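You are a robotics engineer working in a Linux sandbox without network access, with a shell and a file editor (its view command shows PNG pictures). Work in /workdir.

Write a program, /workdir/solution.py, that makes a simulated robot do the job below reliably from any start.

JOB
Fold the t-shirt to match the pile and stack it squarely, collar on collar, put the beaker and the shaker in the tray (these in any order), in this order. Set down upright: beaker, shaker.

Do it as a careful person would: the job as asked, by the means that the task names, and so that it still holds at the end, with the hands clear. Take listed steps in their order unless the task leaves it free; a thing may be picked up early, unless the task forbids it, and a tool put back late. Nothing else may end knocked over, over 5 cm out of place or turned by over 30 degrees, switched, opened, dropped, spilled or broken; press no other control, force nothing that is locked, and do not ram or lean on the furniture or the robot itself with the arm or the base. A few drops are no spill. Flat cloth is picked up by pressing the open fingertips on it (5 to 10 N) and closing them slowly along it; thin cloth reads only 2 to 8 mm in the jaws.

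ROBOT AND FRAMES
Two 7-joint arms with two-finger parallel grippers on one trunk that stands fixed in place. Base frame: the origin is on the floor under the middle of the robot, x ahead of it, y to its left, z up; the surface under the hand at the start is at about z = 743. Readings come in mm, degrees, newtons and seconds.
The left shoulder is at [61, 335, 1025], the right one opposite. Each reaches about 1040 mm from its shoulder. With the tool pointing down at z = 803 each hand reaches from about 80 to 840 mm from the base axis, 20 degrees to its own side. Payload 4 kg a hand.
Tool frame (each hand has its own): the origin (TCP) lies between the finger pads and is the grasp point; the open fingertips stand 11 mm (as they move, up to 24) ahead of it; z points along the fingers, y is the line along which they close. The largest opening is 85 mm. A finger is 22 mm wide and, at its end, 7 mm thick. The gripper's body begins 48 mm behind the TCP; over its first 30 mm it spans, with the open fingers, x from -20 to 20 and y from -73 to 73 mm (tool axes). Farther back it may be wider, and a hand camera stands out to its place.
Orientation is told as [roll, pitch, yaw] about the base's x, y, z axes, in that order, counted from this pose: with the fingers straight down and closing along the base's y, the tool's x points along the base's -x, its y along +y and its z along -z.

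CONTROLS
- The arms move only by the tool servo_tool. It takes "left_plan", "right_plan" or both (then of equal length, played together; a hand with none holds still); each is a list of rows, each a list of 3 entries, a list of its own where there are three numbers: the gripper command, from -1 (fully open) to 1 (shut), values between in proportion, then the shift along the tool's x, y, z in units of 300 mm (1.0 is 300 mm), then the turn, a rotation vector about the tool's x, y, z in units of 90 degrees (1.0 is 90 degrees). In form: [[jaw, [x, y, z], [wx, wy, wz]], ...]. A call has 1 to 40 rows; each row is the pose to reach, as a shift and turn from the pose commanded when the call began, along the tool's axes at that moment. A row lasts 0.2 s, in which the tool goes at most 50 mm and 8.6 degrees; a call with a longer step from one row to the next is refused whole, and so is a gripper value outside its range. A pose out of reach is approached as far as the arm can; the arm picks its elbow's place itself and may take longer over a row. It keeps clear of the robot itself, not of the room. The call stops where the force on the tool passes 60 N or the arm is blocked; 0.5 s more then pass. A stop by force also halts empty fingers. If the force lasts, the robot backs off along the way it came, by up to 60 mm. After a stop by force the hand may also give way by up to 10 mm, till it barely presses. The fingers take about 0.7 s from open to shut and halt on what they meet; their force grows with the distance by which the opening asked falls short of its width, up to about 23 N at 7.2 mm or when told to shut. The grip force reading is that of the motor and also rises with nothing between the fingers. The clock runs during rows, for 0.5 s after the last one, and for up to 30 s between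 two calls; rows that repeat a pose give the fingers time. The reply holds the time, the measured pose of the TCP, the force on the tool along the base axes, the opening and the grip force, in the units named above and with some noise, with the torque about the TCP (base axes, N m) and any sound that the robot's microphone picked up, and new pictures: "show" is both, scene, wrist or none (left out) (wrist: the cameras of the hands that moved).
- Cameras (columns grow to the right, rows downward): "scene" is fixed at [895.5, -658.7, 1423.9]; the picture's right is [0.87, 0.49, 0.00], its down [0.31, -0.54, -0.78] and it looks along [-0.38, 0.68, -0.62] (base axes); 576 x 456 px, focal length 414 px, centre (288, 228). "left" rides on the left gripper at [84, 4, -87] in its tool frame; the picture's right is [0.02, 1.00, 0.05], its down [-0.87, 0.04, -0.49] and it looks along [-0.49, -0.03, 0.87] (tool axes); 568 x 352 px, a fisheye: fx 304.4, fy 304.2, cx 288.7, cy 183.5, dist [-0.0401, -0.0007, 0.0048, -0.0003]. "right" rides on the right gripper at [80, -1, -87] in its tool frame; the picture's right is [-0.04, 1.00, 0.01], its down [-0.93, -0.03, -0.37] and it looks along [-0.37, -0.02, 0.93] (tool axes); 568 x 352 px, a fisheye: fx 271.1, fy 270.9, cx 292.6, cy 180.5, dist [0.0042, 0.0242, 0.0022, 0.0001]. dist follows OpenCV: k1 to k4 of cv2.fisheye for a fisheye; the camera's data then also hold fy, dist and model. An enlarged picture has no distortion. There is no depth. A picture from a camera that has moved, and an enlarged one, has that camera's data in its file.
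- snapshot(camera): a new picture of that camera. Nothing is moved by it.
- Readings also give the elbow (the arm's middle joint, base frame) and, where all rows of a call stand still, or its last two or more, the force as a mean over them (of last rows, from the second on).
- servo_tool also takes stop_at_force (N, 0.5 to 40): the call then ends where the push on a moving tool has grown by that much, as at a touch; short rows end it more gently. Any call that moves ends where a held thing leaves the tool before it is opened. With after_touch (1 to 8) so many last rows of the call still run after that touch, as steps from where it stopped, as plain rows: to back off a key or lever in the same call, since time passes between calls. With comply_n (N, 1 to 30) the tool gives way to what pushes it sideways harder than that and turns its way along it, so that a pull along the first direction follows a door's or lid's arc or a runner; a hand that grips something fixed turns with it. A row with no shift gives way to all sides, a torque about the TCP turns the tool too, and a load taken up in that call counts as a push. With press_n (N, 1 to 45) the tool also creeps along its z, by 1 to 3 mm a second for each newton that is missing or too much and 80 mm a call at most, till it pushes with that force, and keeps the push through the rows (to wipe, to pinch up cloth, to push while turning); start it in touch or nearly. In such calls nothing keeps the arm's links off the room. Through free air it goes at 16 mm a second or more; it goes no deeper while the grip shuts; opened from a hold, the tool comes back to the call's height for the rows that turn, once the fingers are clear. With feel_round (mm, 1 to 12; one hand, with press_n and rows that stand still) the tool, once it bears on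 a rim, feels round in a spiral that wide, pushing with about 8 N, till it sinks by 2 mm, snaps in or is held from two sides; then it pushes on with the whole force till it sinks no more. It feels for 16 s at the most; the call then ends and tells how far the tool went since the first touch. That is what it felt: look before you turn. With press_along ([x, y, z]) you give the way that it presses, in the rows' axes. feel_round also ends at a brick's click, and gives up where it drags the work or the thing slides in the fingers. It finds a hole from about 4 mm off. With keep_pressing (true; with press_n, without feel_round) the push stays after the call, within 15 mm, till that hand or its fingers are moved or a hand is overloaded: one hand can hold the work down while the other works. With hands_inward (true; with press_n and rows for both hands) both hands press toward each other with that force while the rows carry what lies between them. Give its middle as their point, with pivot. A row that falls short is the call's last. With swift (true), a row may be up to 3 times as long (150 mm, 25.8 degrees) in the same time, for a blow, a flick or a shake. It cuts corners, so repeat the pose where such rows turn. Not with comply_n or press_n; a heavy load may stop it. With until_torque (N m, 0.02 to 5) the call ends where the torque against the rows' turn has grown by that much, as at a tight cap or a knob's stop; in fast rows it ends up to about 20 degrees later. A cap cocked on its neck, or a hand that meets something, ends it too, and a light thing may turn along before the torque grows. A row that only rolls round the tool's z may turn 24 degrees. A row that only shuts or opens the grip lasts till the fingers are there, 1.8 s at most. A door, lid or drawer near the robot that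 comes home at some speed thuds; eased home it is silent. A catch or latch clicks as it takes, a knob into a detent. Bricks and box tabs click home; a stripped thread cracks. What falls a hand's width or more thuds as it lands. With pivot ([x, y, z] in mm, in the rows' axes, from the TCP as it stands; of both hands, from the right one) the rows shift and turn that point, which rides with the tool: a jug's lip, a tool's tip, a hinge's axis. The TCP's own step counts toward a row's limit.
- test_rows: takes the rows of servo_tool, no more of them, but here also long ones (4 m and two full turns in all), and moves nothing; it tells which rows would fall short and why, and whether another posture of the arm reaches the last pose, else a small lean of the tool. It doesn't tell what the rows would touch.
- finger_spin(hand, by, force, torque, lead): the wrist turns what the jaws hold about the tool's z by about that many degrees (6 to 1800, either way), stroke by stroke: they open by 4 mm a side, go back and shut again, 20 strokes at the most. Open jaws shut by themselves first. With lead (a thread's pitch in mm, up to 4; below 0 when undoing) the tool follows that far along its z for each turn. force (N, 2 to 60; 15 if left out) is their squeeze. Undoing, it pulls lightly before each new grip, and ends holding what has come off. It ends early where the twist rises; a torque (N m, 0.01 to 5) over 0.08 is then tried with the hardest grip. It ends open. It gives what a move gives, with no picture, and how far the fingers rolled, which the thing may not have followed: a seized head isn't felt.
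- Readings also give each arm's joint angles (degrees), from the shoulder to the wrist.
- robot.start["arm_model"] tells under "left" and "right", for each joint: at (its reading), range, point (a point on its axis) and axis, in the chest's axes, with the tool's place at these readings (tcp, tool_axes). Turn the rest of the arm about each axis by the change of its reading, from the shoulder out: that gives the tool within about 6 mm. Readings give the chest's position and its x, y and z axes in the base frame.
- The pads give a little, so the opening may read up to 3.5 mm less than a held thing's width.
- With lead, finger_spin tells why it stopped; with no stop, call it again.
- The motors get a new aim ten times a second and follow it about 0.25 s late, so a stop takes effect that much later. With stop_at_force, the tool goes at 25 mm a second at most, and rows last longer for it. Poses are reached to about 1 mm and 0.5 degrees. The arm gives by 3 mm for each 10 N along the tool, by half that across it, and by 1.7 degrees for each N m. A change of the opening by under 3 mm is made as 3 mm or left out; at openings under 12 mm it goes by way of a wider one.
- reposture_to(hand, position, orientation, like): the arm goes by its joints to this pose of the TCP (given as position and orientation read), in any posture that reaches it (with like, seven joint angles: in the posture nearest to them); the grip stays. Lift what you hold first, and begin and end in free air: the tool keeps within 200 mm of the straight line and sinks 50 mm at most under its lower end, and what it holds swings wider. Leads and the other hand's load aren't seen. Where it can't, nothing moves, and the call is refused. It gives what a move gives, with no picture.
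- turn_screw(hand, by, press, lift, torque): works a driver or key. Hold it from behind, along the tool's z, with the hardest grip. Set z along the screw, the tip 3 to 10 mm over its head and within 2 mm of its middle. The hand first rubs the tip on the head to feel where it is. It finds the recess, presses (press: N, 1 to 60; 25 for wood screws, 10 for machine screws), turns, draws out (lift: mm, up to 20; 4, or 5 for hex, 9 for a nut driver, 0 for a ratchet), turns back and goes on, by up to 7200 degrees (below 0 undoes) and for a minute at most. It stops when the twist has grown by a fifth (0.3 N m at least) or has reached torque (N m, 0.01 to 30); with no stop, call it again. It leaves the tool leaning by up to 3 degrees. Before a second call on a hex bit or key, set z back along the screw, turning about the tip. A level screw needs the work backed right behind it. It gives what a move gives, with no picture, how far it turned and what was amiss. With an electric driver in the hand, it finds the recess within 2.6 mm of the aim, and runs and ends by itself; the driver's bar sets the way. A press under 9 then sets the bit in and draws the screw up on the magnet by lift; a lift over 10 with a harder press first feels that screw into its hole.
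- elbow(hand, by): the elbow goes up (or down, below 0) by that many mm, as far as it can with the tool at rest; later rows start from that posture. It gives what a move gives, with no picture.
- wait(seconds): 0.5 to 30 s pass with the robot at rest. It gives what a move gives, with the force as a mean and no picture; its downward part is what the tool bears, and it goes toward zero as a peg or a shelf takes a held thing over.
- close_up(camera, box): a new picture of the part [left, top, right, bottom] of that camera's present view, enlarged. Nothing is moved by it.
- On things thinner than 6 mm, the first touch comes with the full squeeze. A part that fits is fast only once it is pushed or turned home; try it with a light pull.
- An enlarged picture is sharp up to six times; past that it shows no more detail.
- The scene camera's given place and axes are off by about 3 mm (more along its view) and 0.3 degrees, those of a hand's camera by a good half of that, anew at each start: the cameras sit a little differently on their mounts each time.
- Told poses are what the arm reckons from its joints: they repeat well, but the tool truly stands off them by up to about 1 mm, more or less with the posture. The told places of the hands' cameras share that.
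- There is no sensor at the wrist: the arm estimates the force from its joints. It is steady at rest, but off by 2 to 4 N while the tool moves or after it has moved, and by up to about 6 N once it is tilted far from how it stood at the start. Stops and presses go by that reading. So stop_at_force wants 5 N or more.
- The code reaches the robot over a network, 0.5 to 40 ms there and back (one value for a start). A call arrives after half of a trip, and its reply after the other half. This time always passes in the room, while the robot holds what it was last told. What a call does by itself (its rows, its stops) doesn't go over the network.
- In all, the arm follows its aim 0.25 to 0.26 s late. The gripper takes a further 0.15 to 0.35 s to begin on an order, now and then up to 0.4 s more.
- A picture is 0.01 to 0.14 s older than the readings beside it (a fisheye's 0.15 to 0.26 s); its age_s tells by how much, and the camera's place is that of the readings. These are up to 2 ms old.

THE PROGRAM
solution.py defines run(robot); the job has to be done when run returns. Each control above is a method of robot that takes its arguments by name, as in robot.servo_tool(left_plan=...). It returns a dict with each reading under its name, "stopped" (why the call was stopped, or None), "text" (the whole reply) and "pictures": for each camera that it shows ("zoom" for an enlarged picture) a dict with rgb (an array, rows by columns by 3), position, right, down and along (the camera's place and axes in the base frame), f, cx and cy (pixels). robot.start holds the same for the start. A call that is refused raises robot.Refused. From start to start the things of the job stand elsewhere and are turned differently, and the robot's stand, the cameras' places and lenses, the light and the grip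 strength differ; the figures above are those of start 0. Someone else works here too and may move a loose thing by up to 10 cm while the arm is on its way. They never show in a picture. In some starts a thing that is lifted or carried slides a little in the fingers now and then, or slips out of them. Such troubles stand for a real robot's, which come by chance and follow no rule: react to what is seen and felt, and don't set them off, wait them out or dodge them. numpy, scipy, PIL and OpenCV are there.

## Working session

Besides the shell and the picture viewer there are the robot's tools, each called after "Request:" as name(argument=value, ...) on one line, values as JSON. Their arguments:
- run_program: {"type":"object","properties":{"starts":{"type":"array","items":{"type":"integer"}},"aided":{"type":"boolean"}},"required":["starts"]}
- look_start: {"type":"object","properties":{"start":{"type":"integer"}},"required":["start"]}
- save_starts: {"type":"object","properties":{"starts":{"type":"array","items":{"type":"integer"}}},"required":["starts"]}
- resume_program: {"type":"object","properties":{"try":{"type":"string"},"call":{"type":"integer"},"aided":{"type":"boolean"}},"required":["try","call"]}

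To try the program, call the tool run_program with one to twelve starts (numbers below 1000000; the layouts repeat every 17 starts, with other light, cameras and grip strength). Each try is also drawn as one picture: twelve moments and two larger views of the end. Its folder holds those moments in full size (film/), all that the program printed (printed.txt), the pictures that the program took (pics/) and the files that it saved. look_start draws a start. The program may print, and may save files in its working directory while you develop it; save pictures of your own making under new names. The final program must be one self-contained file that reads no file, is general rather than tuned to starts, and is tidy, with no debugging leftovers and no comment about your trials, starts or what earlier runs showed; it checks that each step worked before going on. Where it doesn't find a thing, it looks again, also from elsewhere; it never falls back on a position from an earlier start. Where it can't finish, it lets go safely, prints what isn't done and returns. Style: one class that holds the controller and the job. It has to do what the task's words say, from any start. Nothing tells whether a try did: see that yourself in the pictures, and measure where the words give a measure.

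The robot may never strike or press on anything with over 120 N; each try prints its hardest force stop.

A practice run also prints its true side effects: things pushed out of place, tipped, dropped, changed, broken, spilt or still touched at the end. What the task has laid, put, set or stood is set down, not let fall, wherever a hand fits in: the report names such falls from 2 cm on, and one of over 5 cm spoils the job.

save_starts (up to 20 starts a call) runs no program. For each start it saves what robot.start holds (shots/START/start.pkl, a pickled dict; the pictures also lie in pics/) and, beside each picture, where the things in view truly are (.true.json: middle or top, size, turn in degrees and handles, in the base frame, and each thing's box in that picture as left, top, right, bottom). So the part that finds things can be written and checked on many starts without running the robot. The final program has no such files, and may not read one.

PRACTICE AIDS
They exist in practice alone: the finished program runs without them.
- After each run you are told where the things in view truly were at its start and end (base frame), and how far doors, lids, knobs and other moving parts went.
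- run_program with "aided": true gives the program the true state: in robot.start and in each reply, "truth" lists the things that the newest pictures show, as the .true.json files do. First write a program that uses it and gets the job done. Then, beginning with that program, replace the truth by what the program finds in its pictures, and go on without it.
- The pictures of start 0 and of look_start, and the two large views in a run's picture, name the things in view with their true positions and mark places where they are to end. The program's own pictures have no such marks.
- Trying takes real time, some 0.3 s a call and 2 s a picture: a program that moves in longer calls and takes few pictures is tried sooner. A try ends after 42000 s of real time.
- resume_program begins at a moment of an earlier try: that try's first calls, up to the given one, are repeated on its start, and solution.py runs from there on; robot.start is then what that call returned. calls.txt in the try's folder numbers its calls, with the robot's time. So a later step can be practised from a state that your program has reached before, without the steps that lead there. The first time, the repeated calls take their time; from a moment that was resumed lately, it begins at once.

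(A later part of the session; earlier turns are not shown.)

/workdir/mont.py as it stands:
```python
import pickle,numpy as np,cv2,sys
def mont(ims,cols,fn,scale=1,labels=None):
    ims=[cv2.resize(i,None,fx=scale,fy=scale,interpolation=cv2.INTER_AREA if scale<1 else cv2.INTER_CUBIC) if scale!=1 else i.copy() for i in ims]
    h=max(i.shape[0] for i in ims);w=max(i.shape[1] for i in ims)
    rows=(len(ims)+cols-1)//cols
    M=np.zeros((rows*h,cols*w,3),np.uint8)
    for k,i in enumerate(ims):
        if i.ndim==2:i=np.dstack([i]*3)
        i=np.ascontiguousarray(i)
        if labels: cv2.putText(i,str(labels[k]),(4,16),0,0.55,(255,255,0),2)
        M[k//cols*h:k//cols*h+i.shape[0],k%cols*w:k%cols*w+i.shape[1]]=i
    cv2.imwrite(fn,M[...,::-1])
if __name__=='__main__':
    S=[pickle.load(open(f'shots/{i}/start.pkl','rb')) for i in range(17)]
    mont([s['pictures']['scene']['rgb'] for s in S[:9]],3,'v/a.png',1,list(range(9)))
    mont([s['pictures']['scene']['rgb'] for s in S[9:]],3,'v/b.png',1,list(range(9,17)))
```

```bash
cd /workdir && cat src/20_motion.py src/30_survey.py
```

```text
class Job:
    """The controller of both arms and the steps of the job."""

    def __init__(self, robot):
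        self.robot = robot
        self.reading = robot.start
        self.table_z, self.settled = TABLE_GUESS, True
        self.at = {hand: self.measured_pose(hand) for hand in HANDS}
        chest = np.array(robot.start["chest position"])
        model = robot.start["arm_model"]
        self.shoulder = {hand: chest + [*model[hand]["point"][0][:2], 0] for hand in HANDS}
        joints = np.array(model["left"]["point"])
        self.upper_arm = distance(joints[1], joints[3])
        self.forearm = distance(joints[3], joints[5])
        self.hand_length = distance(joints[5], model["left"]["tcp"]) + TIP
        self.mount = {}
        for hand in HANDS:
            (tcp, axes), camera = self.measured_frame(hand), robot.start["pictures"][hand]
            self.mount[hand] = {key: axes.T @ camera[key] for key in ("right", "down", "along")}
            self.mount[hand]["position"] = axes.T @ (camera["position"] - tcp)
        self.table = (np.abs(GRID[..., 0] - 620) < 180) & (np.abs(GRID[..., 1]) < 400)
        self.origin, self.ahead, self.along = np.array([250.0, 0.0]), heading(0), heading(90)
        self.ends = self.pile = None
        self.places, self.cups = {}, {}

    # ------------------------------------------------------------------ motion

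    def measured_frame(self, hand):
        """The TCP and the tool's axes as last read."""
        turn = Rotation.from_euler("xyz", self.reading[hand + "_orientation"], degrees=True)
        return np.array(self.reading[hand + "_position"], float), turn.as_matrix() * [-1, 1, -1]

    def measured_pose(self, hand):
        tcp, axes = self.measured_frame(hand)
        turn, lean, roll = Rotation.from_matrix(axes * [1, -1, -1]).as_euler("ZYX", degrees=True)
        return np.array([*(tcp + TIP * axes[:, 2]), turn, -lean, roll, self.gap(hand)])

    def gap(self, hand):
        return self.reading[hand + "_finger_gap"]

    def force(self, hand):
        return np.array(self.reading[hand + "_force"], float)

    def azimuth(self, hand, xy):
        return bearing(np.subtract(xy[:2], self.shoulder[hand][:2]))

    def joints_for(self, hand, at):
        """Joint angles of the elbow-up posture for a pose, and how far it is from full stretch."""
        axes = tool_axes(at)
        wrist = at[:3] - self.hand_length * axes[:, 2] - self.shoulder[hand]
        span, a, b = np.linalg.norm(wrist), self.upper_arm, self.forearm
        bend = np.degrees(np.arccos(np.clip((span ** 2 - a * a - b * b) / (2 * a * b), -1, 1)))
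        rise = np.degrees(np.arccos(np.clip((span ** 2 + a * a - b * b) / (2 * a * span), -1, 1)))
        swing, pitch = bearing(wrist), np.degrees(np.arccos(wrist[2] / span)) - rise
        forearm = Rotation.from_euler("ZY", [swing, pitch + bend], degrees=True).as_matrix()
        local = forearm.T @ (axes * [-1, -1, 1])
        twist, spin = bearing(local[:, 2]), bearing([-local[2, 0], local[2, 1]])
        flex = np.degrees(np.arccos(np.clip(local[2, 2], -1, 1)))
        if flex < 45 and abs(twist) > 90:
            twist, flex, spin = wrap(twist + 180), -flex, wrap(spin + 180)
        side = SIDE[hand]
        return np.array([-side * swing, pitch, 0, bend, side * twist, flex, side * spin]), a + b - span

    def ease(self, hand, at):
        """Least margin of a pose to the arm's limits, in degrees or the like; below 0: out of reach."""
        joints, slack = self.joints_for(hand, at)
        return min((slack - 12) / 3, 141 - joints[3], 125 - abs(joints[4]), 113 - joints[5],
                   165 - abs(joints[6]))

    def move(self, speed=240.0, spin=42.0, **options):
        """Lead the hands through lists of poses (left=..., right=...), in step with each other.

        Other options go to servo_tool. Returns why the move was stopped, or None.
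        """
        paths = {hand: np.vstack([self.at[hand], options.pop(hand)])
                 for hand in HANDS if hand in options}
        rows = {hand: [] for hand in paths}
        for leg in range(max(len(path) for path in paths.values()) - 1):
            ends = {hand: path[np.minimum([leg, leg + 1], len(path) - 1)]
                    for hand, path in paths.items()}
            seconds = 0.1
            for first, last in ends.values():
                turn, lean, roll = np.abs(last - first)[TURN:GAP]
                angle = np.hypot(turn + roll, lean)
                way = distance(first[:3], last[:3]) + TIP * np.radians(angle)
                seconds = max(seconds, way / speed, angle / spin)
            count = int(np.ceil(seconds / 0.2 - 1e-6))
            for hand, (first, last) in ends.items():
                rows[hand] += list(np.linspace(first, last, count + 1)[1:])
        if speed > 245 or spin > 42:
            options["swift"] = True
        while any(rows.values()):
            count = min(self.rows_in_one_call(hand, poses) for hand, poses in rows.items())
            stopped = self.play({hand: poses[:count] for hand, poses in rows.items()}, **options)
            if stopped:
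                return stopped
            rows = {hand: poses[count:] for hand, poses in rows.items()}
        return None

    def rows_in_one_call(self, hand, poses):
        turned = np.abs(np.array(poses[:40]) - self.at[hand])[:, TURN:GAP].sum(1)
        return int(np.argmax(turned > 170)) if turned.max() > 170 else len(turned)

    def play(self, rows, **options):
        """One call of servo_tool through the given poses."""
        for hand, poses in rows.items():
            axes = tool_axes(self.at[hand])
            tcp = self.at[hand][:3] - TIP * axes[:, 2]
            plan = []
            for at in poses:
                goal = tool_axes(at)
                shift = axes.T @ (at[:3] - TIP * goal[:, 2] - tcp)
                turn = Rotation.from_matrix(axes.T @ goal).as_rotvec(degrees=True)
                jaw = float(np.clip(1 - 2 * at[GAP] / OPEN, -1, 1))
                plan.append([jaw, (shift / 300).tolist(), (turn / 90).tolist()])
            options[hand + "_plan"] = plan
        self.reading = self.robot.servo_tool(**options)
        for hand, poses in rows.items():
            self.note_pose(hand, poses[-1])
        return self.reading["stopped"]

    def note_pose(self, hand, asked):
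        """Take the measured pose as the hand's own, with the opening that was asked for."""
        at, self.settled = self.measured_pose(hand), False
        self.at[hand] = changed(at, turn=asked[TURN] + wrap(at[TURN] - asked[TURN]), gap=asked[GAP])

    def arrived(self, hand, goal):
        miss = self.at[hand] - goal
        return np.linalg.norm(miss[:3]) < 8 and np.abs(miss[TURN:GAP]).max() < 4

    def reposture(self, hand, goal):
        """Go to a pose by the joints, into the elbow-up posture."""
        axes = tool_axes(goal)
        angles = Rotation.from_matrix(axes * [-1, 1, -1]).as_euler("xyz", degrees=True)
        try:
            self.reading = self.robot.reposture_to(
                hand=hand, position=(goal[:3] - TIP * axes[:, 2]).tolist(),
                orientation=angles.tolist(), like=self.joints_for(hand, goal)[0].tolist())
        except self.robot.Refused:
            return False
        self.note_pose(hand, changed(goal, gap=self.at[hand][GAP]))
        return self.arrived(hand, goal)

    def rest(self, seconds=0.5):
        self.reading = self.robot.wait(seconds=seconds)
        self.settled = True

    def within_reach(self, hand, at, most_lean=90):
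        """The pose with its lean changed no more than the arm needs, or None."""
        for lean in sorted(range(0, most_lean + 1, 5), key=lambda lean: abs(lean - at[LEAN])):
            if self.ease(hand, changed(at, lean=lean)) > 2:
                return changed(at, lean=lean)
        return None

    def travel(self, clear=150.0, **goals):
        """Bring empty hands to poses, keeping that far above the table on the way."""
        paths = {}
        for hand, goal in goals.items():
            here, low = self.at[hand], self.table_z + clear
            paths[hand] = [changed(here, z=max(here[Z], low)), changed(goal, z=max(goal[Z], low)), goal]
        needed = [any(self.at[hand][Z] < path[0][Z] - 5 for hand, path in paths.items()), True,
                  any(path[2][Z] < path[1][Z] for path in paths.values())]
        self.move(speed=550, spin=110, **{hand: np.array(path)[needed] for hand, path in paths.items()})
        for hand, goal in goals.items():
            if not self.arrived(hand, goal):
                self.move(**{hand: goal})
            if not self.arrived(hand, goal):
                self.move(**{hand: changed(self.at[hand], z=max(self.at[hand][Z], self.table_z + 200))})
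                self.reposture(hand, changed(goal, z=max(goal[Z], self.table_z + 200)))
                self.move(**{hand: goal})
            if not self.arrived(hand, goal):
                raise Trouble(f"the {hand} hand does not get to {np.rint(goal[:3])}")

    def home(self, hand):
        """The pose, out of the way, from which a hand's camera sees its half of the table."""
        return pose(self.spot(90, SIDE[hand] * 330), self.table_z + 520, lean=30, gap=OPEN)

    def go_home(self, *hands):
        self.travel(**{hand: self.home(hand) for hand in hands})
        for hand in hands:
            joints = self.reading[hand + "_joint angles"]
            if abs(joints[2]) > 70 or abs(joints[4]) > 90:
                self.reposture(hand, self.home(hand))

    def set_gap(self, gap, *hands):
        self.move(**{hand: changed(self.at[hand], gap=gap) for hand in hands})

    # ------------------------------------------------------------------ looking

    def look(self, hand, around=None, radius=0.0):
        """A view of the table by a hand's camera; enlarged if a place and its radius are given."""
        if not self.settled:
            self.rest()
        if around is None:
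            picture = self.robot.snapshot(camera=hand)["pictures"][hand]
        else:
            ring = [[*(around + radius * heading(a)), self.table_z] for a in range(0, 360, 30)]
            camera = self.hand_camera(hand)
            columns, rows = project(camera, np.array(ring))
            height, width = camera["rgb"].shape[:2]
            left, right = np.clip([columns.min(), columns.max()], [40, 100], [width - 100, width - 40])
            top, bottom = np.clip([rows.min(), rows.max()], [0, 60], [height - 60, height])
            box = [int(left), int(top), int(right), int(bottom)]
            picture = self.robot.close_up(camera=hand, box=box)["pictures"]["zoom"]
        tcp, axes = self.measured_frame(hand)
        hidden = np.zeros(picture["rgb"].shape[:2], np.uint8)
        for box in gripper_boxes(self.gap(hand)):
            pixels = np.stack(project(picture, tcp + box @ axes.T), -1)
            cv2.fillConvexPoly(hidden, cv2.convexHull(np.clip(pixels, -9999, 9999).astype(np.int32)), 1)
        hidden = cv2.dilate(hidden, np.ones((int(picture["f"] / 22),) * 2, np.uint8))
        return sort_colours(table_view(picture, self.table_z, hidden), self.table)

    def hand_camera(self, hand):
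        """The data of a hand's camera at the hand's present pose."""
        tcp, axes = self.measured_frame(hand)
        camera = dict(self.robot.start["pictures"][hand])
        camera.update({key: axes @ vector for key, vector in self.mount[hand].items()})
        camera["position"] += tcp
        return camera

    def on_table(self, points):
        """Distance beyond the table's near edge and place along it, growing to the left."""
        return (np.asarray(points)[..., :2] - self.origin) @ np.array([self.ahead, self.along]).T

    def spot(self, beyond, along):
        return self.origin + beyond * self.ahead + along * self.along

    def survey(self):
        """Find the table, its height and the things on it."""
        for hand in HANDS:
            self.reposture(hand, changed(self.home(hand), up=-60))
        self.go_home(*HANDS)
        views = [self.look(hand) for hand in HANDS]
        self.find_table(views)
        self.feel_table(views)
        self.go_home(*HANDS)
        self.find_table([self.look(hand) for hand in HANDS])
        self.take_stock()
        self.find_pile()

    def find_table(self, views):
        """Fit the near edge and the ends of the table top."""
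        left = GRID[..., 1] > 0
        bright = np.where(left, *[view["seen"] & (view["rgb"][..., 0] > 0.55) for view in views])
        parts = blobs(morph(bright, cv2.MORPH_OPEN, 8), 1e5)
        if not parts:
            raise Trouble("the table was not found")
        top = max(parts, key=lambda part: (part & self.table).sum())
        columns = np.flatnonzero(top.any(0))
        edge = to_points(np.stack([top[:, columns].argmax(0), columns], -1))
        fits = []
        for angle in np.arange(-30, 30, 0.25):
            offsets = np.sort(edge @ heading(angle))
            counts = np.searchsorted(offsets, offsets + 8) - np.arange(len(offsets))
            fits.append((counts.max(), angle, offsets[counts.argmax()] + 4))
        _, angle, offset = max(fits)
        self.ahead = heading(angle)
        self.along = left_of(self.ahead)
        self.origin = np.array([offset / self.ahead[0], 0.0])
        beyond, along = np.moveaxis(self.on_table(GRID), -1, 0)
        self.ends = np.percentile(along[top & (beyond < 250)], [0.1, 99.9])
        self.table = (beyond > 0) & (beyond < DEPTH + 100) & (along > self.ends[0]) & (along < self.ends[1])

    def feel_table(self, views):
        """Touch a bare place of the table to learn its height."""
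        room = clearance_map(~(self.table & views[0]["pale"] & views[1]["pale"]))
        room[np.linalg.norm(GRID - self.shoulder["right"][:2], axis=-1) > 690] = 0
        place = to_points(np.unravel_index(room.argmax(), MAP_SHAPE))
        above = pose(place, self.table_z + 30, self.azimuth("right", place))
        self.travel(right=above)
        self.rest()
        if not self.move(right=changed(above, up=-60), speed=12, stop_at_force=7):
            raise Trouble("the table top was not felt")
        self.table_z = self.at["right"][Z]

    def take_stock(self):
        """Find the shirt, the pile, the tray and the two cups from above with both cameras."""
        views = [self.look(hand) for hand in HANDS]
        sights = {}
        for view in views:
            cloths = blobs(filled(morph(view["cloth"] & self.table, cv2.MORPH_CLOSE, 4)), 8000)
            bare = ~np.any([clearance_map(~self.table) < 14, *cloths], axis=0)
            found = [("pile" if self.is_pile(view, part) else "shirt", part) for part in cloths]
            for part in blobs(filled(morph(view["brown"] & bare, cv2.MORPH_CLOSE, 8)), 150):
                found.append(("tray" if rectangle(outline(part))[3] > 72 else "shaker", part))
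            found += [("beaker", part) for part in
                      blobs(filled(morph(view["beaker"] & bare, cv2.MORPH_CLOSE, 8)), 400)]
            for name in ("pile", "shirt", "tray", "shaker", "beaker"):
                parts = [part for kind, part in found if kind == name]
                if parts:
                    sights.setdefault(name, []).append((view, parts[0]))
        for name, seen in sights.items():
            view, part = min(seen, key=lambda sight: distance(sight[0]["eye"][:2], middle(sight[1])))
            if name in CUPS:
                view, part = max(seen, key=lambda sight: sight[1].sum())
                self.cups[name] = raised(view, middle(part), self.table_z, 25)
            else:
                self.places[name] = part
        return sights

    def is_pile(self, view, part):
        """The pile is the cloth that lies squarely with its print up, or where it was seen before."""
        if "pile" in self.places:
            return (part & self.places["pile"]).sum() > 0.3 * self.places["pile"].sum()
        _, _, length, width = rectangle(outline(part))
        printed = morph(hull(part), cv2.MORPH_ERODE, 35) & view["seen"] & ~view["cloth"]
        return hull(part).sum() * CELL ** 2 > 0.82 * length * width and printed.sum() > 0.04 * part.sum()

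    def overhead(self, hand, place, height):
        """A pose from which a hand's camera sees a place of the table from above."""
        for drop in np.arange(0, height - 100, 30):
            for lean in (25, 35, 45, 55):
                for turn in (bearing(self.ahead), self.azimuth(hand, place)):
                    at = pose(place, self.table_z + height - drop, turn, lean, gap=OPEN)
                    at[:2] -= (tool_axes(at) @ (self.mount[hand]["position"] - [0, 0, TIP]))[:2]
                    at[:2] -= heading(turn) * (height - drop) * np.tan(np.radians(max(lean - 35, 0)))
                    if self.ease(hand, at) > 2:
                        return at
        raise Trouble(f"the {hand} camera cannot look down on {np.rint(place)}")

    def find_pile(self):
        """Measure the pile's place, size and height and the way its collars point."""
        if "pile" not in self.places:
            raise Trouble("the pile was not found")
        guess, sights = middle(self.places["pile"]), []
        for shift in (140 * self.along, -140 * self.along, 0):
            self.travel(right=self.overhead("right", guess + shift - 60 * self.ahead, 300))
            view = self.look("right", guess, 210)
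            parts = blobs(filled(morph(view["cloth"], cv2.MORPH_OPEN, 4)), 15000)
            if not parts:
                raise Trouble("the pile was not found")
            part = min(parts, key=lambda part: distance(middle(part), guess))
            prints = blobs(morph(hull(part) & ~view["cloth"], cv2.MORPH_OPEN, 14), 600)
            if not prints:
                raise Trouble("the pile's print was not found")
            sights.append((view["eye"], middle(prints[0])))
        (eye_a, print_a), (eye_b, print_b), (_, print_middle) = sights
        parallax = (print_b - print_a) @ self.along
        height = (eye_a[2] - self.table_z) * parallax / (parallax + distance(eye_a, eye_b))
        border = raised(view, outline(part), self.table_z, 0.6 * height)
        centre, axis, length, width = rectangle(border)
        if (print_middle - middle(part)) @ axis > 0:
            axis = -axis
        self.pile = {"centre": centre, "axis": axis, "length": length, "width": width, "height": height}
        self.places["pile"] = part

    def find_tray(self):
        """The tray's centre, long axis, length and width, seen from close above."""
        guess = middle(self.places["tray"])
        self.travel(right=self.overhead("right", guess, 260))
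        view = self.look("right", guess, 220)
        for part in blobs(filled(morph(view["brown"] & self.table, cv2.MORPH_CLOSE, 8)), 4000):
            tray = rectangle(raised(view, outline(part), self.table_z, 14))
            if tray[3] > 72:
                self.places["tray"] = part
                return tray
        raise Trouble("the tray was not found")
```

```bash
cd /workdir && cat src/40_cups.py src/50_cloth.py build.py dbg.py base.py e3.py ed.py off.py m.py mm.py
```

```text
    # ------------------------------------------------------------------ beaker and shaker

    def measure_cup(self, view, name):
        """Axis and radius of a standing cup in a slanting view: the beaker by its rim, the shaker by its foot."""
        mask = view["beaker" if name == "beaker" else "brown"] & self.table & ~self.places["pile"]
        parts = [part for part in blobs(filled(morph(mask, cv2.MORPH_CLOSE, 8)), 500)
                 if name == "beaker" or (part & self.places["tray"]).sum() < 0.5 * part.sum()]
        if not parts:
            return None
        part = min(parts, key=lambda part: distance(middle(part), self.cups[name]))
        rays = outline(part) - view["eye"][:2]
        toward = unit(rays.mean(0))
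        angles = np.arctan2(rays @ left_of(toward), rays @ toward)
        if np.ptp(angles) > 1.2:
            return None
        spread = np.sin(np.ptp(angles) / 2)
        toward = heading(bearing(toward) + np.degrees(angles.max() + angles.min()) / 2)
        if name == "beaker":
            far, eye_height = (rays @ toward).max(), view["eye"][2] - self.table_z
            away = far / (1 + spread + CUPS[name]["tallness"] * spread * far / eye_height)
        else:
            away = ((rays @ toward).min() - CELL) / (1 - spread)
        return view["eye"][:2] + away * toward, away * spread

    def cup_is_there(self, hand, name, radius):
        """Whether the round top of a cup shows under the hand where the cup was measured."""
        view = self.look(hand, self.cups[name], 110)
        eye = view["eye"]
        scale = 1 / (1 - CUPS[name]["tallness"] * radius / (eye[2] - self.table_z))
        expected = eye[:2] + scale * (self.cups[name] - eye[:2])
        slopes = np.dstack(np.gradient(np.log(cv2.GaussianBlur(view["rgb"][..., 2], (0, 0), 0.8))))
        spokes = np.array([heading(angle) for angle in range(0, 360, 10)])
        shifts = np.mgrid[-50:51:2, -50:51:2].reshape(2, -1).T
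        fits = []
        for size in scale * radius * np.arange(0.88, 1.2, 0.03):
            edges = np.abs((sample(slopes, expected + shifts[:, None] + size * spokes) * spokes).sum(-1))
            scores = np.minimum(edges / 0.06, 1).mean(1)
            fits.append((scores.max(), np.linalg.norm(shifts[scores.argmax()]) / scale))
        score, off = max(fits)
        return score > 0.55 and off < 10

    def sight_cup(self, hand, name):
        """Look at a cup from close by, from a side where nothing stands before it."""
        place = self.cups[name]
        room = clearance_map(self.tall_things(name))
        sides = []
        for angle in range(0, 360, 30):
            try:
                at = self.overhead(hand, place + 190 * heading(angle), 170)
            except Trouble:
                continue
            if -0.75 - (at[LEAN] - 25) / 30 < heading(angle) @ heading(at[TURN]) < 0.15:
                sides.append((min(sample(room, place + 60 * heading(angle)), 60) - at[LEAN] / 5, at))
        for _, at in sorted(sides, key=lambda side: -side[0])[:3]:
            self.travel(**{hand: at})
            cup = self.measure_cup(self.look(hand, place, 170), name)
            if cup and 19 < cup[1] < 36:
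                self.cups[name] = cup[0]
                return cup[1]
        raise Trouble(f"the {name} was not found standing")

    def tall_things(self, apart_from):
        """A map of what a low hand must keep off."""
        mask = self.places["pile"] | self.places.get("shirt", False)
        for name, place in self.cups.items():
            if name != apart_from:
                mask = mask | (np.linalg.norm(GRID - place, axis=-1) < 32)
        return mask

    def cup_pose(self, name, place, turn, lean):
        """The pose that has a cup on the table between the pads."""
        at = pose(place, self.table_z + CUPS[name]["grip"] + lean / 6, turn, lean, gap=OPEN)
        at[:3] += 18 * tool_axes(at)[:, 2]
        return at

    def cup_grips(self, hand, name, place, lean, room):
        """The ways to hold a cup at a place as (merit, turn), best first."""
        grips = []
        for turn in self.azimuth(hand, place) + np.arange(-90, 91, 10):
            fingers = [place + x * heading(turn) + y * heading(turn + 90)
                       for x in (-14, 14) for y in (-68, -45, 45, 68)]
            space = sample(room, fingers).min()
            ease = self.ease(hand, self.cup_pose(name, place, turn, lean))
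            if ease > 0 and space > 4:
                off_line = abs(turn - self.azimuth(hand, place))
                grips.append((min(space, 35) + min(ease, 8) - off_line / 15, turn))
        return sorted(grips, reverse=True)

    def low_route(self, hand, start, goal, room):
        """Corners of a way across the table that keeps off tall things and within reach."""
        step = 5
        points, space = GRID[::step, ::step], room[::step, ::step]
        reach = np.linalg.norm(points - self.shoulder[hand][:2], axis=-1)
        limit = max(700, *(distance(end, self.shoulder[hand][:2]) for end in (start, goal)))
        inside = clearance_map(~self.table)[::step, ::step]
        cost = (1 + (np.maximum(95 - space, 0) / 14) ** 3 + np.maximum(reach - limit, 0) / 4
                + np.maximum(60 - inside, 0)).ravel()
        index = np.arange(cost.size).reshape(space.shape)
        pairs = [(index[1:], index[:-1]), (index[:, 1:], index[:, :-1]),
                 (index[1:, 1:], index[:-1, :-1]), (index[1:, :-1], index[:-1, 1:])]
        a, b = (np.concatenate([pair[k].ravel() for pair in pairs]) for k in (0, 1))
        points = points.reshape(-1, 2)
        weights = (cost[a] + cost[b]) * np.linalg.norm(points[a] - points[b], axis=1)
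        first, node = (np.linalg.norm(points - end, axis=1).argmin() for end in (start, goal))
        _, before = dijkstra(coo_matrix((weights, (a, b)), (cost.size,) * 2), directed=False,
                             indices=first, return_predecessors=True)
        route = [goal]
        while node != first:
            node = before[node]
            route.append(points[node])
        return cv2.approxPolyDP(np.float32([start, *route[::-1]]), 10, False)[:, 0]

    def plan_carry(self, hand, name, goal):
        """Poses that take a cup low over the table to a goal, or None if this hand cannot."""
        start, room = self.cups[name], clearance_map(self.tall_things(name))
        route = self.low_route(hand, start, goal, room)
        gone = np.r_[0, np.cumsum(np.linalg.norm(np.diff(route, axis=0), axis=1))]
        stops = np.linspace(0, gone[-1], int(gone[-1] / 22) + 2)
        route = np.stack([np.interp(stops, gone, route[:, k]) for k in (0, 1)], -1)
        plans = []
        for lean in (0, 15, 30, 45):
            for merit_a, first in self.cup_grips(hand, name, start, lean, room)[:3]:
                for merit_b, last in self.cup_grips(hand, name, goal, lean, room)[:3]:
                    turns = np.interp(stops, [0.2 * gone[-1], 0.8 * gone[-1]], [first, last])
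                    path = [self.cup_pose(name, place, turn, lean) for place, turn in zip(route, turns)]
                    if all(self.ease(hand, at) > -2 for at in path):
                        plans.append((merit_a + merit_b - lean / 2, np.array(path)))
        if not plans:
            return None
        return max(plans, key=lambda plan: plan[0])[1], sample(room, route).min() > 30

    def take_cup(self, hand, name, goal):
        """Grip a cup; returns the planned carry and the cup's width in the jaws."""
        for attempt in range(4):
            before = self.cups[name]
            radius = self.sight_cup(hand, name)
            plan = self.plan_carry(hand, name, goal)
            if plan is None:
                raise Trouble(f"the {hand} hand cannot carry the {name}")
            grip = plan[0][0]
            self.travel(**{hand: changed(grip, z=self.table_z + 95)})
            if not self.cup_is_there(hand, name, radius) and (attempt == 0 or distance(before, self.cups[name]) > 8):
                continue
            if self.move(speed=25, stop_at_force=9, **{hand: grip}):
                continue
            self.move(**{hand: [changed(grip, gap=gap) for gap in np.linspace(OPEN, 2 * radius - 12, 7)]})
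            self.set_gap(0, hand)
            if self.gap(hand) > 35:
                return plan
            self.set_gap(OPEN, hand)
        raise Trouble(f"the {name} could not be gripped")

    def carry_cup(self, hand, name, goal):
        """Pick up a cup, carry it low over the table and stand it at the goal."""
        path, free = self.take_cup(hand, name, goal)
        width = self.gap(hand)
        over_tray = sample(clearance_map(self.places["tray"]), path[:, :2]).min() < 50
        lift = 125 if not free else 22 if over_tray else 12
        path = [changed(at, gap=0, up=lift) for at in path]
        self.move(speed=80, **{hand: path[0]})
        for part in (path[1:], [changed(path[-1], up=12 - lift)]):
            if self.gap(hand) > width - 10:
                self.move(speed=130, **{hand: part})
        held = self.gap(hand) > width - 10
        if held:
            self.rest()
            self.move(speed=10, stop_at_force=6, **{hand: changed(self.at[hand], z=path[-1][Z] - lift - 10)})
        here = self.at[hand]
        self.cups[name] = (here[:3] - 18 * tool_axes(here)[:, 2])[:2]
        self.move(**{hand: [changed(here, gap=gap) for gap in np.linspace(width - 4, min(width + 22, OPEN), 5)]})
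        self.rest()
        self.move(speed=100, **{hand: changed(self.at[hand], z=self.table_z + 150)})
        if not held or distance(self.cups[name], goal) > 15:
            raise Trouble(f"the {name} did not get to its place")

    def free_place(self, name, wish, hands, allowed=True):
        """The clear place nearest to a wished one that these hands reach."""
        room = clearance_map(self.tall_things(name) | self.places["tray"])
        cost = np.linalg.norm(GRID - wish, axis=-1) + 6 * np.maximum(90 - room, 0)
        for hand in hands:
            cost += 4 * np.maximum(np.linalg.norm(GRID - self.shoulder[hand][:2], axis=-1) - 790, 0)
        cost[~(allowed & (clearance_map(~self.table) > 75) & (room > 50))] = np.inf
        return to_points(np.unravel_index(cost.argmin(), MAP_SHAPE))

    def bring_cup(self, name, goal):
        """Stand a cup at a goal on the right, passing it from hand to hand by way of the table."""
        if self.plan_carry("right", name, goal) is None:
            wish = self.spot(220, self.on_table(self.pile["centre"])[1] + 280)
            self.carry_cup("left", name, self.free_place(name, wish, HANDS))
            self.go_home("left")
        self.carry_cup("right", name, goal)

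    def clear_the_table(self):
        """Stand the cups beyond the tray, where the shirt cannot sweep them over."""
        beyond, along = self.on_table(middle(self.places["tray"]))
        limit = min(along, self.on_table(self.pile["centre"])[1]) - 40
        for _ in range(6):
            in_the_way = [name for name in CUPS if self.on_table(self.cups[name])[1] > limit + 40]
            if not in_the_way:
                return
            name = min(in_the_way, key=lambda name: self.on_table(self.cups[name])[1])
            try:
                self.bring_cup(name, self.free_place(name, self.spot(beyond + 60, along - 230), ["right"],
                                                     self.on_table(GRID)[..., 1] < limit))
            except Trouble as trouble:
                self.report(trouble)
            self.go_home(*HANDS)
            self.take_stock()
        raise Trouble("the cups could not be moved out of the shirt's way")

    def report(self, trouble):
        print(f"Trying again: {trouble}.")

    # ------------------------------------------------------------------ handling cloth

    def see_shirt(self, around=None, radius=430.0):
        """The shirt's outline on the table, from above with both cameras."""
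        if around is None:
            around = self.spot(260, np.mean(self.lane()))
        height = min(radius + 60, 470)
        self.travel(**{hand: self.overhead(hand, around + 150 * SIDE[hand] * self.along - 60 * self.ahead, height)
                       for hand in HANDS})
        views = [self.look(hand, around, radius) for hand in HANDS]
        seen = views[0]["seen"] | views[1]["seen"]
        cloth = seen & np.all([view["cloth"] | ~view["seen"] for view in views], axis=0)
        cloth &= ~morph(self.places["pile"], cv2.MORPH_DILATE, 8)
        parts = blobs(filled(morph(morph(cloth, cv2.MORPH_OPEN, 2), cv2.MORPH_CLOSE, 4)), 12000)
        if not parts:
            raise Trouble("the shirt was not found")
        use_left = views[0]["seen"] & (((GRID - around) @ self.along > 0) | ~views[1]["seen"])
        self.places["shirt"] = parts[0]
        return {"mask": parts[0], "outline": outline(parts[0]), "views": views,
                "rgb": np.where(use_left[..., None], views[0]["rgb"], views[1]["rgb"])}

    def lane(self):
        """Where the free part of the table begins and ends, along the table."""
        return self.on_table(self.pile["centre"])[1] + self.pile["width"] / 2 + 25, self.ends[1]

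    def pinch_pose(self, hand, place, closing, gap):
        """A pose with both fingertips on the table at a place, closing about along a direction."""
        radial, best = self.azimuth(hand, place), None
        for skew in (0, 15, -15, 30, -30, 45, -45, 60, -60, 90):
            for flip in (90, -90):
                turn = radial + wrap(bearing(closing) + flip + skew - radial)
                at = self.within_reach(hand, pose(place, self.table_z, turn, gap=gap), 55)
                if at is not None:
                    cost = at[LEAN] + 1.2 * abs(skew) + abs(turn - radial) / 20
                    if best is None or cost < best[0]:
                        best = cost, changed(at, up=11 * np.sin(np.radians(at[LEAN])))
        if best is None:
            raise Trouble(f"the {hand} hand does not reach the cloth at {np.rint(place)}")
        return best[1]

    def pinch(self, press=8, **poses):
        """Press the open fingertips on the cloth and close them slowly."""
        self.travel(**{hand: changed(at, up=70) for hand, at in poses.items()})
        self.move(speed=110, **{hand: changed(at, up=9) for hand, at in poses.items()})
        self.play({hand: [changed(self.at[hand], gap=gap) for gap in [at[GAP]] * 5 + [*np.linspace(at[GAP], 0, 8)]]
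                   for hand, at in poses.items()}, press_n=press)

    def let_go(self, *hands, gap=40):
        self.set_gap(gap, *hands)
        self.move(**{hand: changed(self.at[hand], up=90) for hand in hands})

import sys,glob
s=''.join(open(f).read() for f in sorted(glob.glob('src/*.py')))
if len(sys.argv)>1:
    if '\ndef run(robot)' in s: s=s[:s.index('\ndef run(robot)')]
    s+=open('dbg.py').read()+''.join(open(f).read() for f in sys.argv[1:])
compile(s,'solution.py','exec')
open('solution.py','w').write(s)


# ---------------------------------------------------------------- debug harness
import time as _time, pickle as _pickle, traceback as _tb, sys as _sys
np.set_printoptions(precision=1, suppress=True, linewidth=200)
_LOG = open('log.txt', 'w', buffering=1)
_T0 = _time.time()
def log(*a): print(*a, file=_LOG)
def I(v): return str(np.rint(np.asarray(v, float)).astype(int).tolist()).replace(' ', '')
class Spy:
    def __init__(s, robot):
        s.r = robot; s.start = robot.start; s.Refused = robot.Refused; s.n = 0; s.truth = {}; s.job = None
        s.take(robot.start); s.meta = []
    def take(s, r):
        for t in r.get('truth') or []:
            if t['name'] == 'tray' and 'top' not in t: continue
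            if t['name'].startswith('folded') and t['name'] in s.truth and t['centre'][2] < s.truth[t['name']]['centre'][2] - 8: continue
            s.truth[t['name']] = t
    def __getattr__(s, name):
        def call(**kw):
            f = _sys._getframe(1); who = []
            while f and len(who) < 3:
                if f.f_code.co_name not in ('play', 'move', 'wrapped') and not f.f_code.co_name.startswith('<'): who.append(f.f_code.co_name)
                f = f.f_back
            try: r = getattr(s.r, name)(**kw)
            except s.Refused as e:
                log('  REFUSED', name, who, str(e)[:300]); raise
            s.n += 1; s.take(r)
            o = f'#{s.n} {name[:5]} {"<".join(who)} w{_time.time()-_T0:.0f}'
            if 'left_position' in r:
                o += f' t{r["time"]}'
                old = s.job.reading; s.job.reading = r
                for h in HANDS:
                    if h + '_plan' in kw or kw.get('hand') == h or name == 'wait':
                        m = s.job.measured_pose(h)
                        o += f' {h[0].upper()}{I(m[:2])} h{m[2]-s.job.table_z:.1f} {I(m[3:6])} g{m[6]} F{s.job.force(h)} j{I(r[h+"_joint angles"])}'
                s.job.reading = old
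                if r['stopped']: o += ' STOP ' + str(r['stopped'])[:200]
                for k in r:
                    if 'sound' in k or 'heard' in k: o += f' {k}:{r[k]}'
            log(o)
            sh = [t for t in r.get('truth') or [] if t['name'] == 'teal t-shirt']
            if r.get('pictures'):
                s.meta.append(dict(n=s.n, who=who, camera=kw.get('camera'), at={h: s.job.at[h].copy() for h in HANDS}, z=s.job.table_z, shirt=sh[0] if sh else None))
                _pickle.dump(s.meta, open('meta.pkl', 'wb'))
            if sh:
                o = f'      shirt {I(sh[0]["own_corners"])} neck{I(sh[0]["neck"])} open{sh[0]["lies_open"]} top{sh[0]["top_z"]-s.job.table_z:.0f}'
                if o != s.__dict__.get('lastsh'): log(o)
                s.lastsh = o
            return r
        return call
def save_map(name, rgb, marks=(), lines=()):
    im = np.ascontiguousarray(np.clip(rgb * 200, 0, 255).astype(np.uint8))
    for k, L in enumerate(lines):
        cv2.polylines(im, [np.rint(to_cells(L)[:, ::-1]).astype(np.int32)], True, [(255, 0, 0), (0, 0, 255), (255, 0, 255)][k % 3], 1)
    for k, p in enumerate(marks):
        cv2.circle(im, tuple(int(c) for c in to_cells(p)[::-1]), 4, [(255, 0, 0), (255, 255, 0), (255, 0, 255), (0, 0, 255)][k % 4], -1)
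    cv2.imwrite(name + '.jpg', im[::-1, ::-1, ::-1], [cv2.IMWRITE_JPEG_QUALITY, 93])
def run(robot):
    spy = Spy(robot)
    job = Dev(spy); spy.job = job
    try: job.main()
    except Exception:
        log(_tb.format_exc()); print(_tb.format_exc()[-300:])
    log('END', f'w{_time.time()-_T0:.0f} cpu{_time.process_time():.0f}')
class Base(Job):
    def report(s,t): log('TROUBLE',t)
    def measure_cup(s,view,name):
        c=Job.measure_cup(s,view,name); t=s.robot.truth.get(name)
        if t: log('CUP',name,c and (I(c[0]-t['centre'][:2]),I(2*c[1]-t['size'][0])),t['tilt'])
        return c
    def cup_is_there(s,*a):
        r=Job.cup_is_there(s,*a); log('THERE',r); return r
    def see_shirt(s,*a,**k):
        r=Job.see_shirt(s,*a,**k); t=s.robot.truth.get('teal t-shirt')
        save_map(f'map{s.robot.n:03}',r['rgb']*1.15,t['own_corners']+[t['neck']] if t else [],[r['outline']])
        np.savez_compressed(f'see{s.robot.n:03}.npz',mask=r['mask'],truth=t['own_corners']+[t['neck']] if t else [],frame=[s.origin,s.ahead,s.lane()],z=s.table_z)
        log('SEE',s.robot.n,'area',r['mask'].sum()*4)
        return r
class Dev(Base):
    def side_pic(s,place,h):
        for d,lean,turn in(([-130,-330],95,65),([-200,-250],95,50),([-60,-330],85,75)):
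            at=pose(place+d,s.table_z+h,turn,lean,0,85)
            if s.ease('right',at)>0:
                s.travel(right=at); s.robot.close_up(camera='right',box=[104,0,464,280]); return
    def see(s,c):
        sh=s.see_shirt(c,340); c=middle(sh['mask']); r=np.linalg.norm(sh['outline']-c,axis=1).max()+30
        s.go_home('right')
        for d in([-130,0],[-50,90],[20,0],[-50,-90]):
            s.travel(left=s.overhead('left',c+d,max(260,r*1.4))); s.look('left',c,r)
        return sh
    def grip(s,h,sh,tip,depth=15):
        inward=unit(middle(sh['mask']&(np.linalg.norm(GRID-tip,axis=-1)<40))-tip)
        return s.pinch_pose(h,tip+inward*depth,inward if s.radial else left_of(inward),s.g)
    def one(s,sh,tip,shake):
        s.pinch(left=s.grip('left',sh,tip))
        vc=np.mean(s.lane())
        top=s.spot(200,vc-250); end=s.spot(200,vc+270)
        hi=s.within_reach('left',pose(top,s.table_z+560,s.azimuth('left',top),30))
        a=s.at['left']
        s.move(left=[changed(a,up=60),changed(a,up=330,lean=20,turn=(a[TURN]+hi[TURN])/2),hi],spin=70)
        s.side_pic(top,330)
        if shake:
            hi=s.at['left'].copy()
            s.move(left=[changed(hi,up=-140),hi]*3,speed=740); s.rest()
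            s.robot.close_up(camera='right',box=[104,0,464,280])
        s.move(left=s.within_reach('left',pose(end,s.table_z+30,s.at['left'][TURN])))
        s.let_go('left')
        return s.see(s.spot(200,vc+40))
    def main(s):
        s.survey()
        T=s.robot.truth;p=T['folded teal t-shirt']
        log('TABLE',s.origin,round(bearing(s.ahead),1),s.ends,'pile',s.on_table(s.pile['centre']),s.pile['centre']-p['centre'][:2],I([bearing(s.pile['axis'])-p['yaw']-90,s.pile['length'],s.pile['width'],s.pile['height']]))
        k=int(T['teal t-shirt']['centre'][0])
        s.clear_the_table()
        mode,s.radial,s.g={582:('A',1,40),579:('A',0,40),533:('B2',1,40),448:('B3',0,40),399:('B3',1,30),455:('B2',0,30)}[k]
        log('VARIANT',mode,s.radial,s.g)
        C=lambda:np.array(s.robot.truth['teal t-shirt']['own_corners'])[:,:2]
        sh=s.see(middle(s.places['shirt']))
        if mode=='A':
            sh=s.two(sh,C()[2],C()[3],600)
            sh=s.two(sh,C()[0],C()[1],400)
        else:
            sh=s.one(sh,C()[int(mode[1])],1)
            o=sh['outline']; sh=s.one(sh,o[np.argmin(o@s.along)],0)
            o=sh['outline']; sh=s.two(sh,o[np.argmin(o@s.along)],o[np.argmax(o@s.along)],650)
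    def two(s,sh,a,b,most):
        if (a-b)@s.along<0: a,b=b,a
        P={h:s.grip(h,sh,tip) for h,tip in zip(HANDS,(a,b))}
        s.pinch(**P)
        w=distance(P['left'][:2],P['right'][:2])-10; vc=np.mean(s.lane())-20; t=bearing(s.ahead)
        if most==600: w=300
        def pair(u,h,w,lean): return {k:s.within_reach(k,pose(s.spot(u,vc+SIDE[k]*w/2),s.table_z+h,t,lean)) for k in HANDS}
        q=pair(200,480,w,30)
        s.move(spin=70,**{h:[changed(s.at[h],up=60),q[h]] for h in HANDS})
        F=lambda:(s.force('right')-s.force('left'))[:2]@s.along/2
        f0=F()
        while w<most:
            w+=25; s.move(**pair(200,480,w,30))
            f=F()-f0
            log('STRETCH',round(w),round(f,1),s.gap('left'),s.gap('right'))
            if f>2.5 or min(s.gap(h) for h in HANDS)<0.4: break
        s.robot.snapshot(camera='scene')
        w-=15
        Q=[pair(470,440,w,45),pair(260,230,w,20),pair(50,25,w,0)]
        s.move(**{h:[q[h] for q in Q] for h in HANDS})
        s.let_go(*HANDS)
        return s.see(s.spot(230,vc))
import re,glob
def rep(f,a,b):
    f=glob.glob(f'/workdir/src/{f}*.py')[0] if not f.endswith('.py') else '/workdir/'+f
    s=open(f).read(); assert s.count(a)==1,(s.count(a),a); open(f,'w').write(s.replace(a,b))
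def put(name,text):
    """replace the function or method of that name in src by text"""
    for f in sorted(glob.glob('/workdir/src/*.py')):
        s=open(f).read(); m=re.search(r'^( *)def '+name+r'\(.*\n(?:(?:\1 +.*)?\n)*',s,re.M)
        if m:
            open(f,'w').write(s[:m.start()]+(text.strip('\n')+('\n\n' if m.group(1) else '\n\n\n') if text else '')+s[m.end():]); return
    raise Exception(name)
import glob,json,pickle,sys
exec(''.join(open(f).read() for f in sorted(glob.glob('/workdir/src/*.py'))))
from mont import mont
np.set_printoptions(precision=2,suppress=True,linewidth=200)
def pic(f):
    p=json.load(open(f[:-4]+'.json'));p['rgb']=np.ascontiguousarray(cv2.imread(f)[...,::-1]);return p
import sys,cv2,glob
from mont import mont
# m.py cols scale files...
cols,scale=int(sys.argv[1]),float(sys.argv[2]);f=sys.argv[3:]
mont([cv2.imread(x)[...,::-1] for x in f],cols,'v/a.png',scale,[x.replace('runs/','').replace('start','').replace('/pics','').rsplit('.',1)[0] for x in f])
import sys,cv2,glob,numpy as np
from mont import mont
# mm.py RUN [scale] [first] [last] [starts..]: rows of shirt maps, cropped round the shirt
run=sys.argv[1];scale=float(sys.argv[2]) if len(sys.argv)>2 else 1
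a=int(sys.argv[3]) if len(sys.argv)>3 else 0;b=int(sys.argv[4]) if len(sys.argv)>4 else 99
ds=[f'runs/{run}_start{i}' for i in sys.argv[5:]] or sorted(glob.glob(f'runs/{run}_*'),key=lambda d:int(d.split('start')[1].split('_')[0]))
rows=[sorted(glob.glob(d+'/map*.jpg'))[a:b] for d in ds];rows=[r for r in rows if r];n=min(max(map(len,rows)),int(1800/(300*scale)));ims=[];lab=[]
for r in rows:
    for f in r:
        m=np.load(f.replace('map','see').replace('.jpg','.npz'))['mask'][::-1,::-1];p=np.argwhere(m);c=(p.min(0)+p.max(0))//2
        im=np.pad(cv2.imread(f)[...,::-1],((150,150),(150,150),(0,0)));ims.append(im[c[0]:c[0]+300,c[1]:c[1]+300]);lab.append(f.split('start')[1].replace('/map',':')[:-4])
    k=-len(r)%n;ims+=[np.zeros((300,300,3),np.uint8)]*k;lab+=['']*k
mont(ims,n,'v/a.png',scale,lab)
```

```bash
cd /workdir && python mm.py 007 1 && cat shots/0/pics/*scene.true.json | head -c 3500; ls runs/007_start3 runs/007_start3/film
```

```text
{"time_s": 0.0, "things": [{"name": "teal t-shirt", "centre": [475.0, 452.0, 776.0], "corners": [[378.0, 435.0, 745.0], [539.0, 373.0, 763.0], [573.0, 453.0, 785.0], [425.0, 550.0, 752.0]], "top_z": 852.0, "own_corners": [[474.0, 404.0, 744.0], [449.0, 466.0, 744.0], [413.0, 526.0, 744.0], [535.0, 402.0, 744.0]], "lies_open": 0.18, "neck": [453.0, 483.0, 795.0], "box": [314, 130, 376, 180]}, {"name": "beaker", "centre": [627.0, 324.0, 773.0], "size": [59.0, 58.0, 59.0], "yaw": -146.0, "tilt": 0, "foot_top_z": [743.0, 802.0], "box": [365, 174, 388, 201]}, {"name": "tray", "top": [701.0, -247.0, 748.0], "size": [152.0, 81.0], "yaw": -99.0}, {"name": "shaker", "centre": [686.0, 497.0, 779.0], "size": [53.0, 53.0, 73.0], "yaw": -111.0, "tilt": 0, "foot_top_z": [743.0, 816.0], "box": [403, 151, 425, 179]}, {"name": "folded teal t-shirt",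 "centre": [482.0, -285.0, 774.0], "size": [189.0, 229.0, 21.0], "yaw": -84.0, "tilt": 0, "foot_top_z": [764.0, 784.0], "box": [128, 272, 259, 372]}, {"name": "folded teal t-shirt", "centre": [494.0, -278.0, 753.0], "size": [189.0, 229.0, 21.0], "yaw": -87.0, "tilt": 0, "foot_top_z": [740.0, 765.0], "box": [143, 301, 263, 378]}]}runs/007_start3:
calls.txt
film
film.png
log.txt
map072.jpg
map099.jpg
map123.jpg
map151.jpg
meta.pkl
pics
printed.txt
see072.npz
see099.npz
see123.npz
see151.npz
solution.py

runs/007_start3/film:
00_0s.png
01_24s.png
02_36s.png
03_55s.png
04_77s.png
05_95s.png
06_111s.png
07_134s.png
08_164s.png
09_199s.png
10_227s.png
11_254s.png
```

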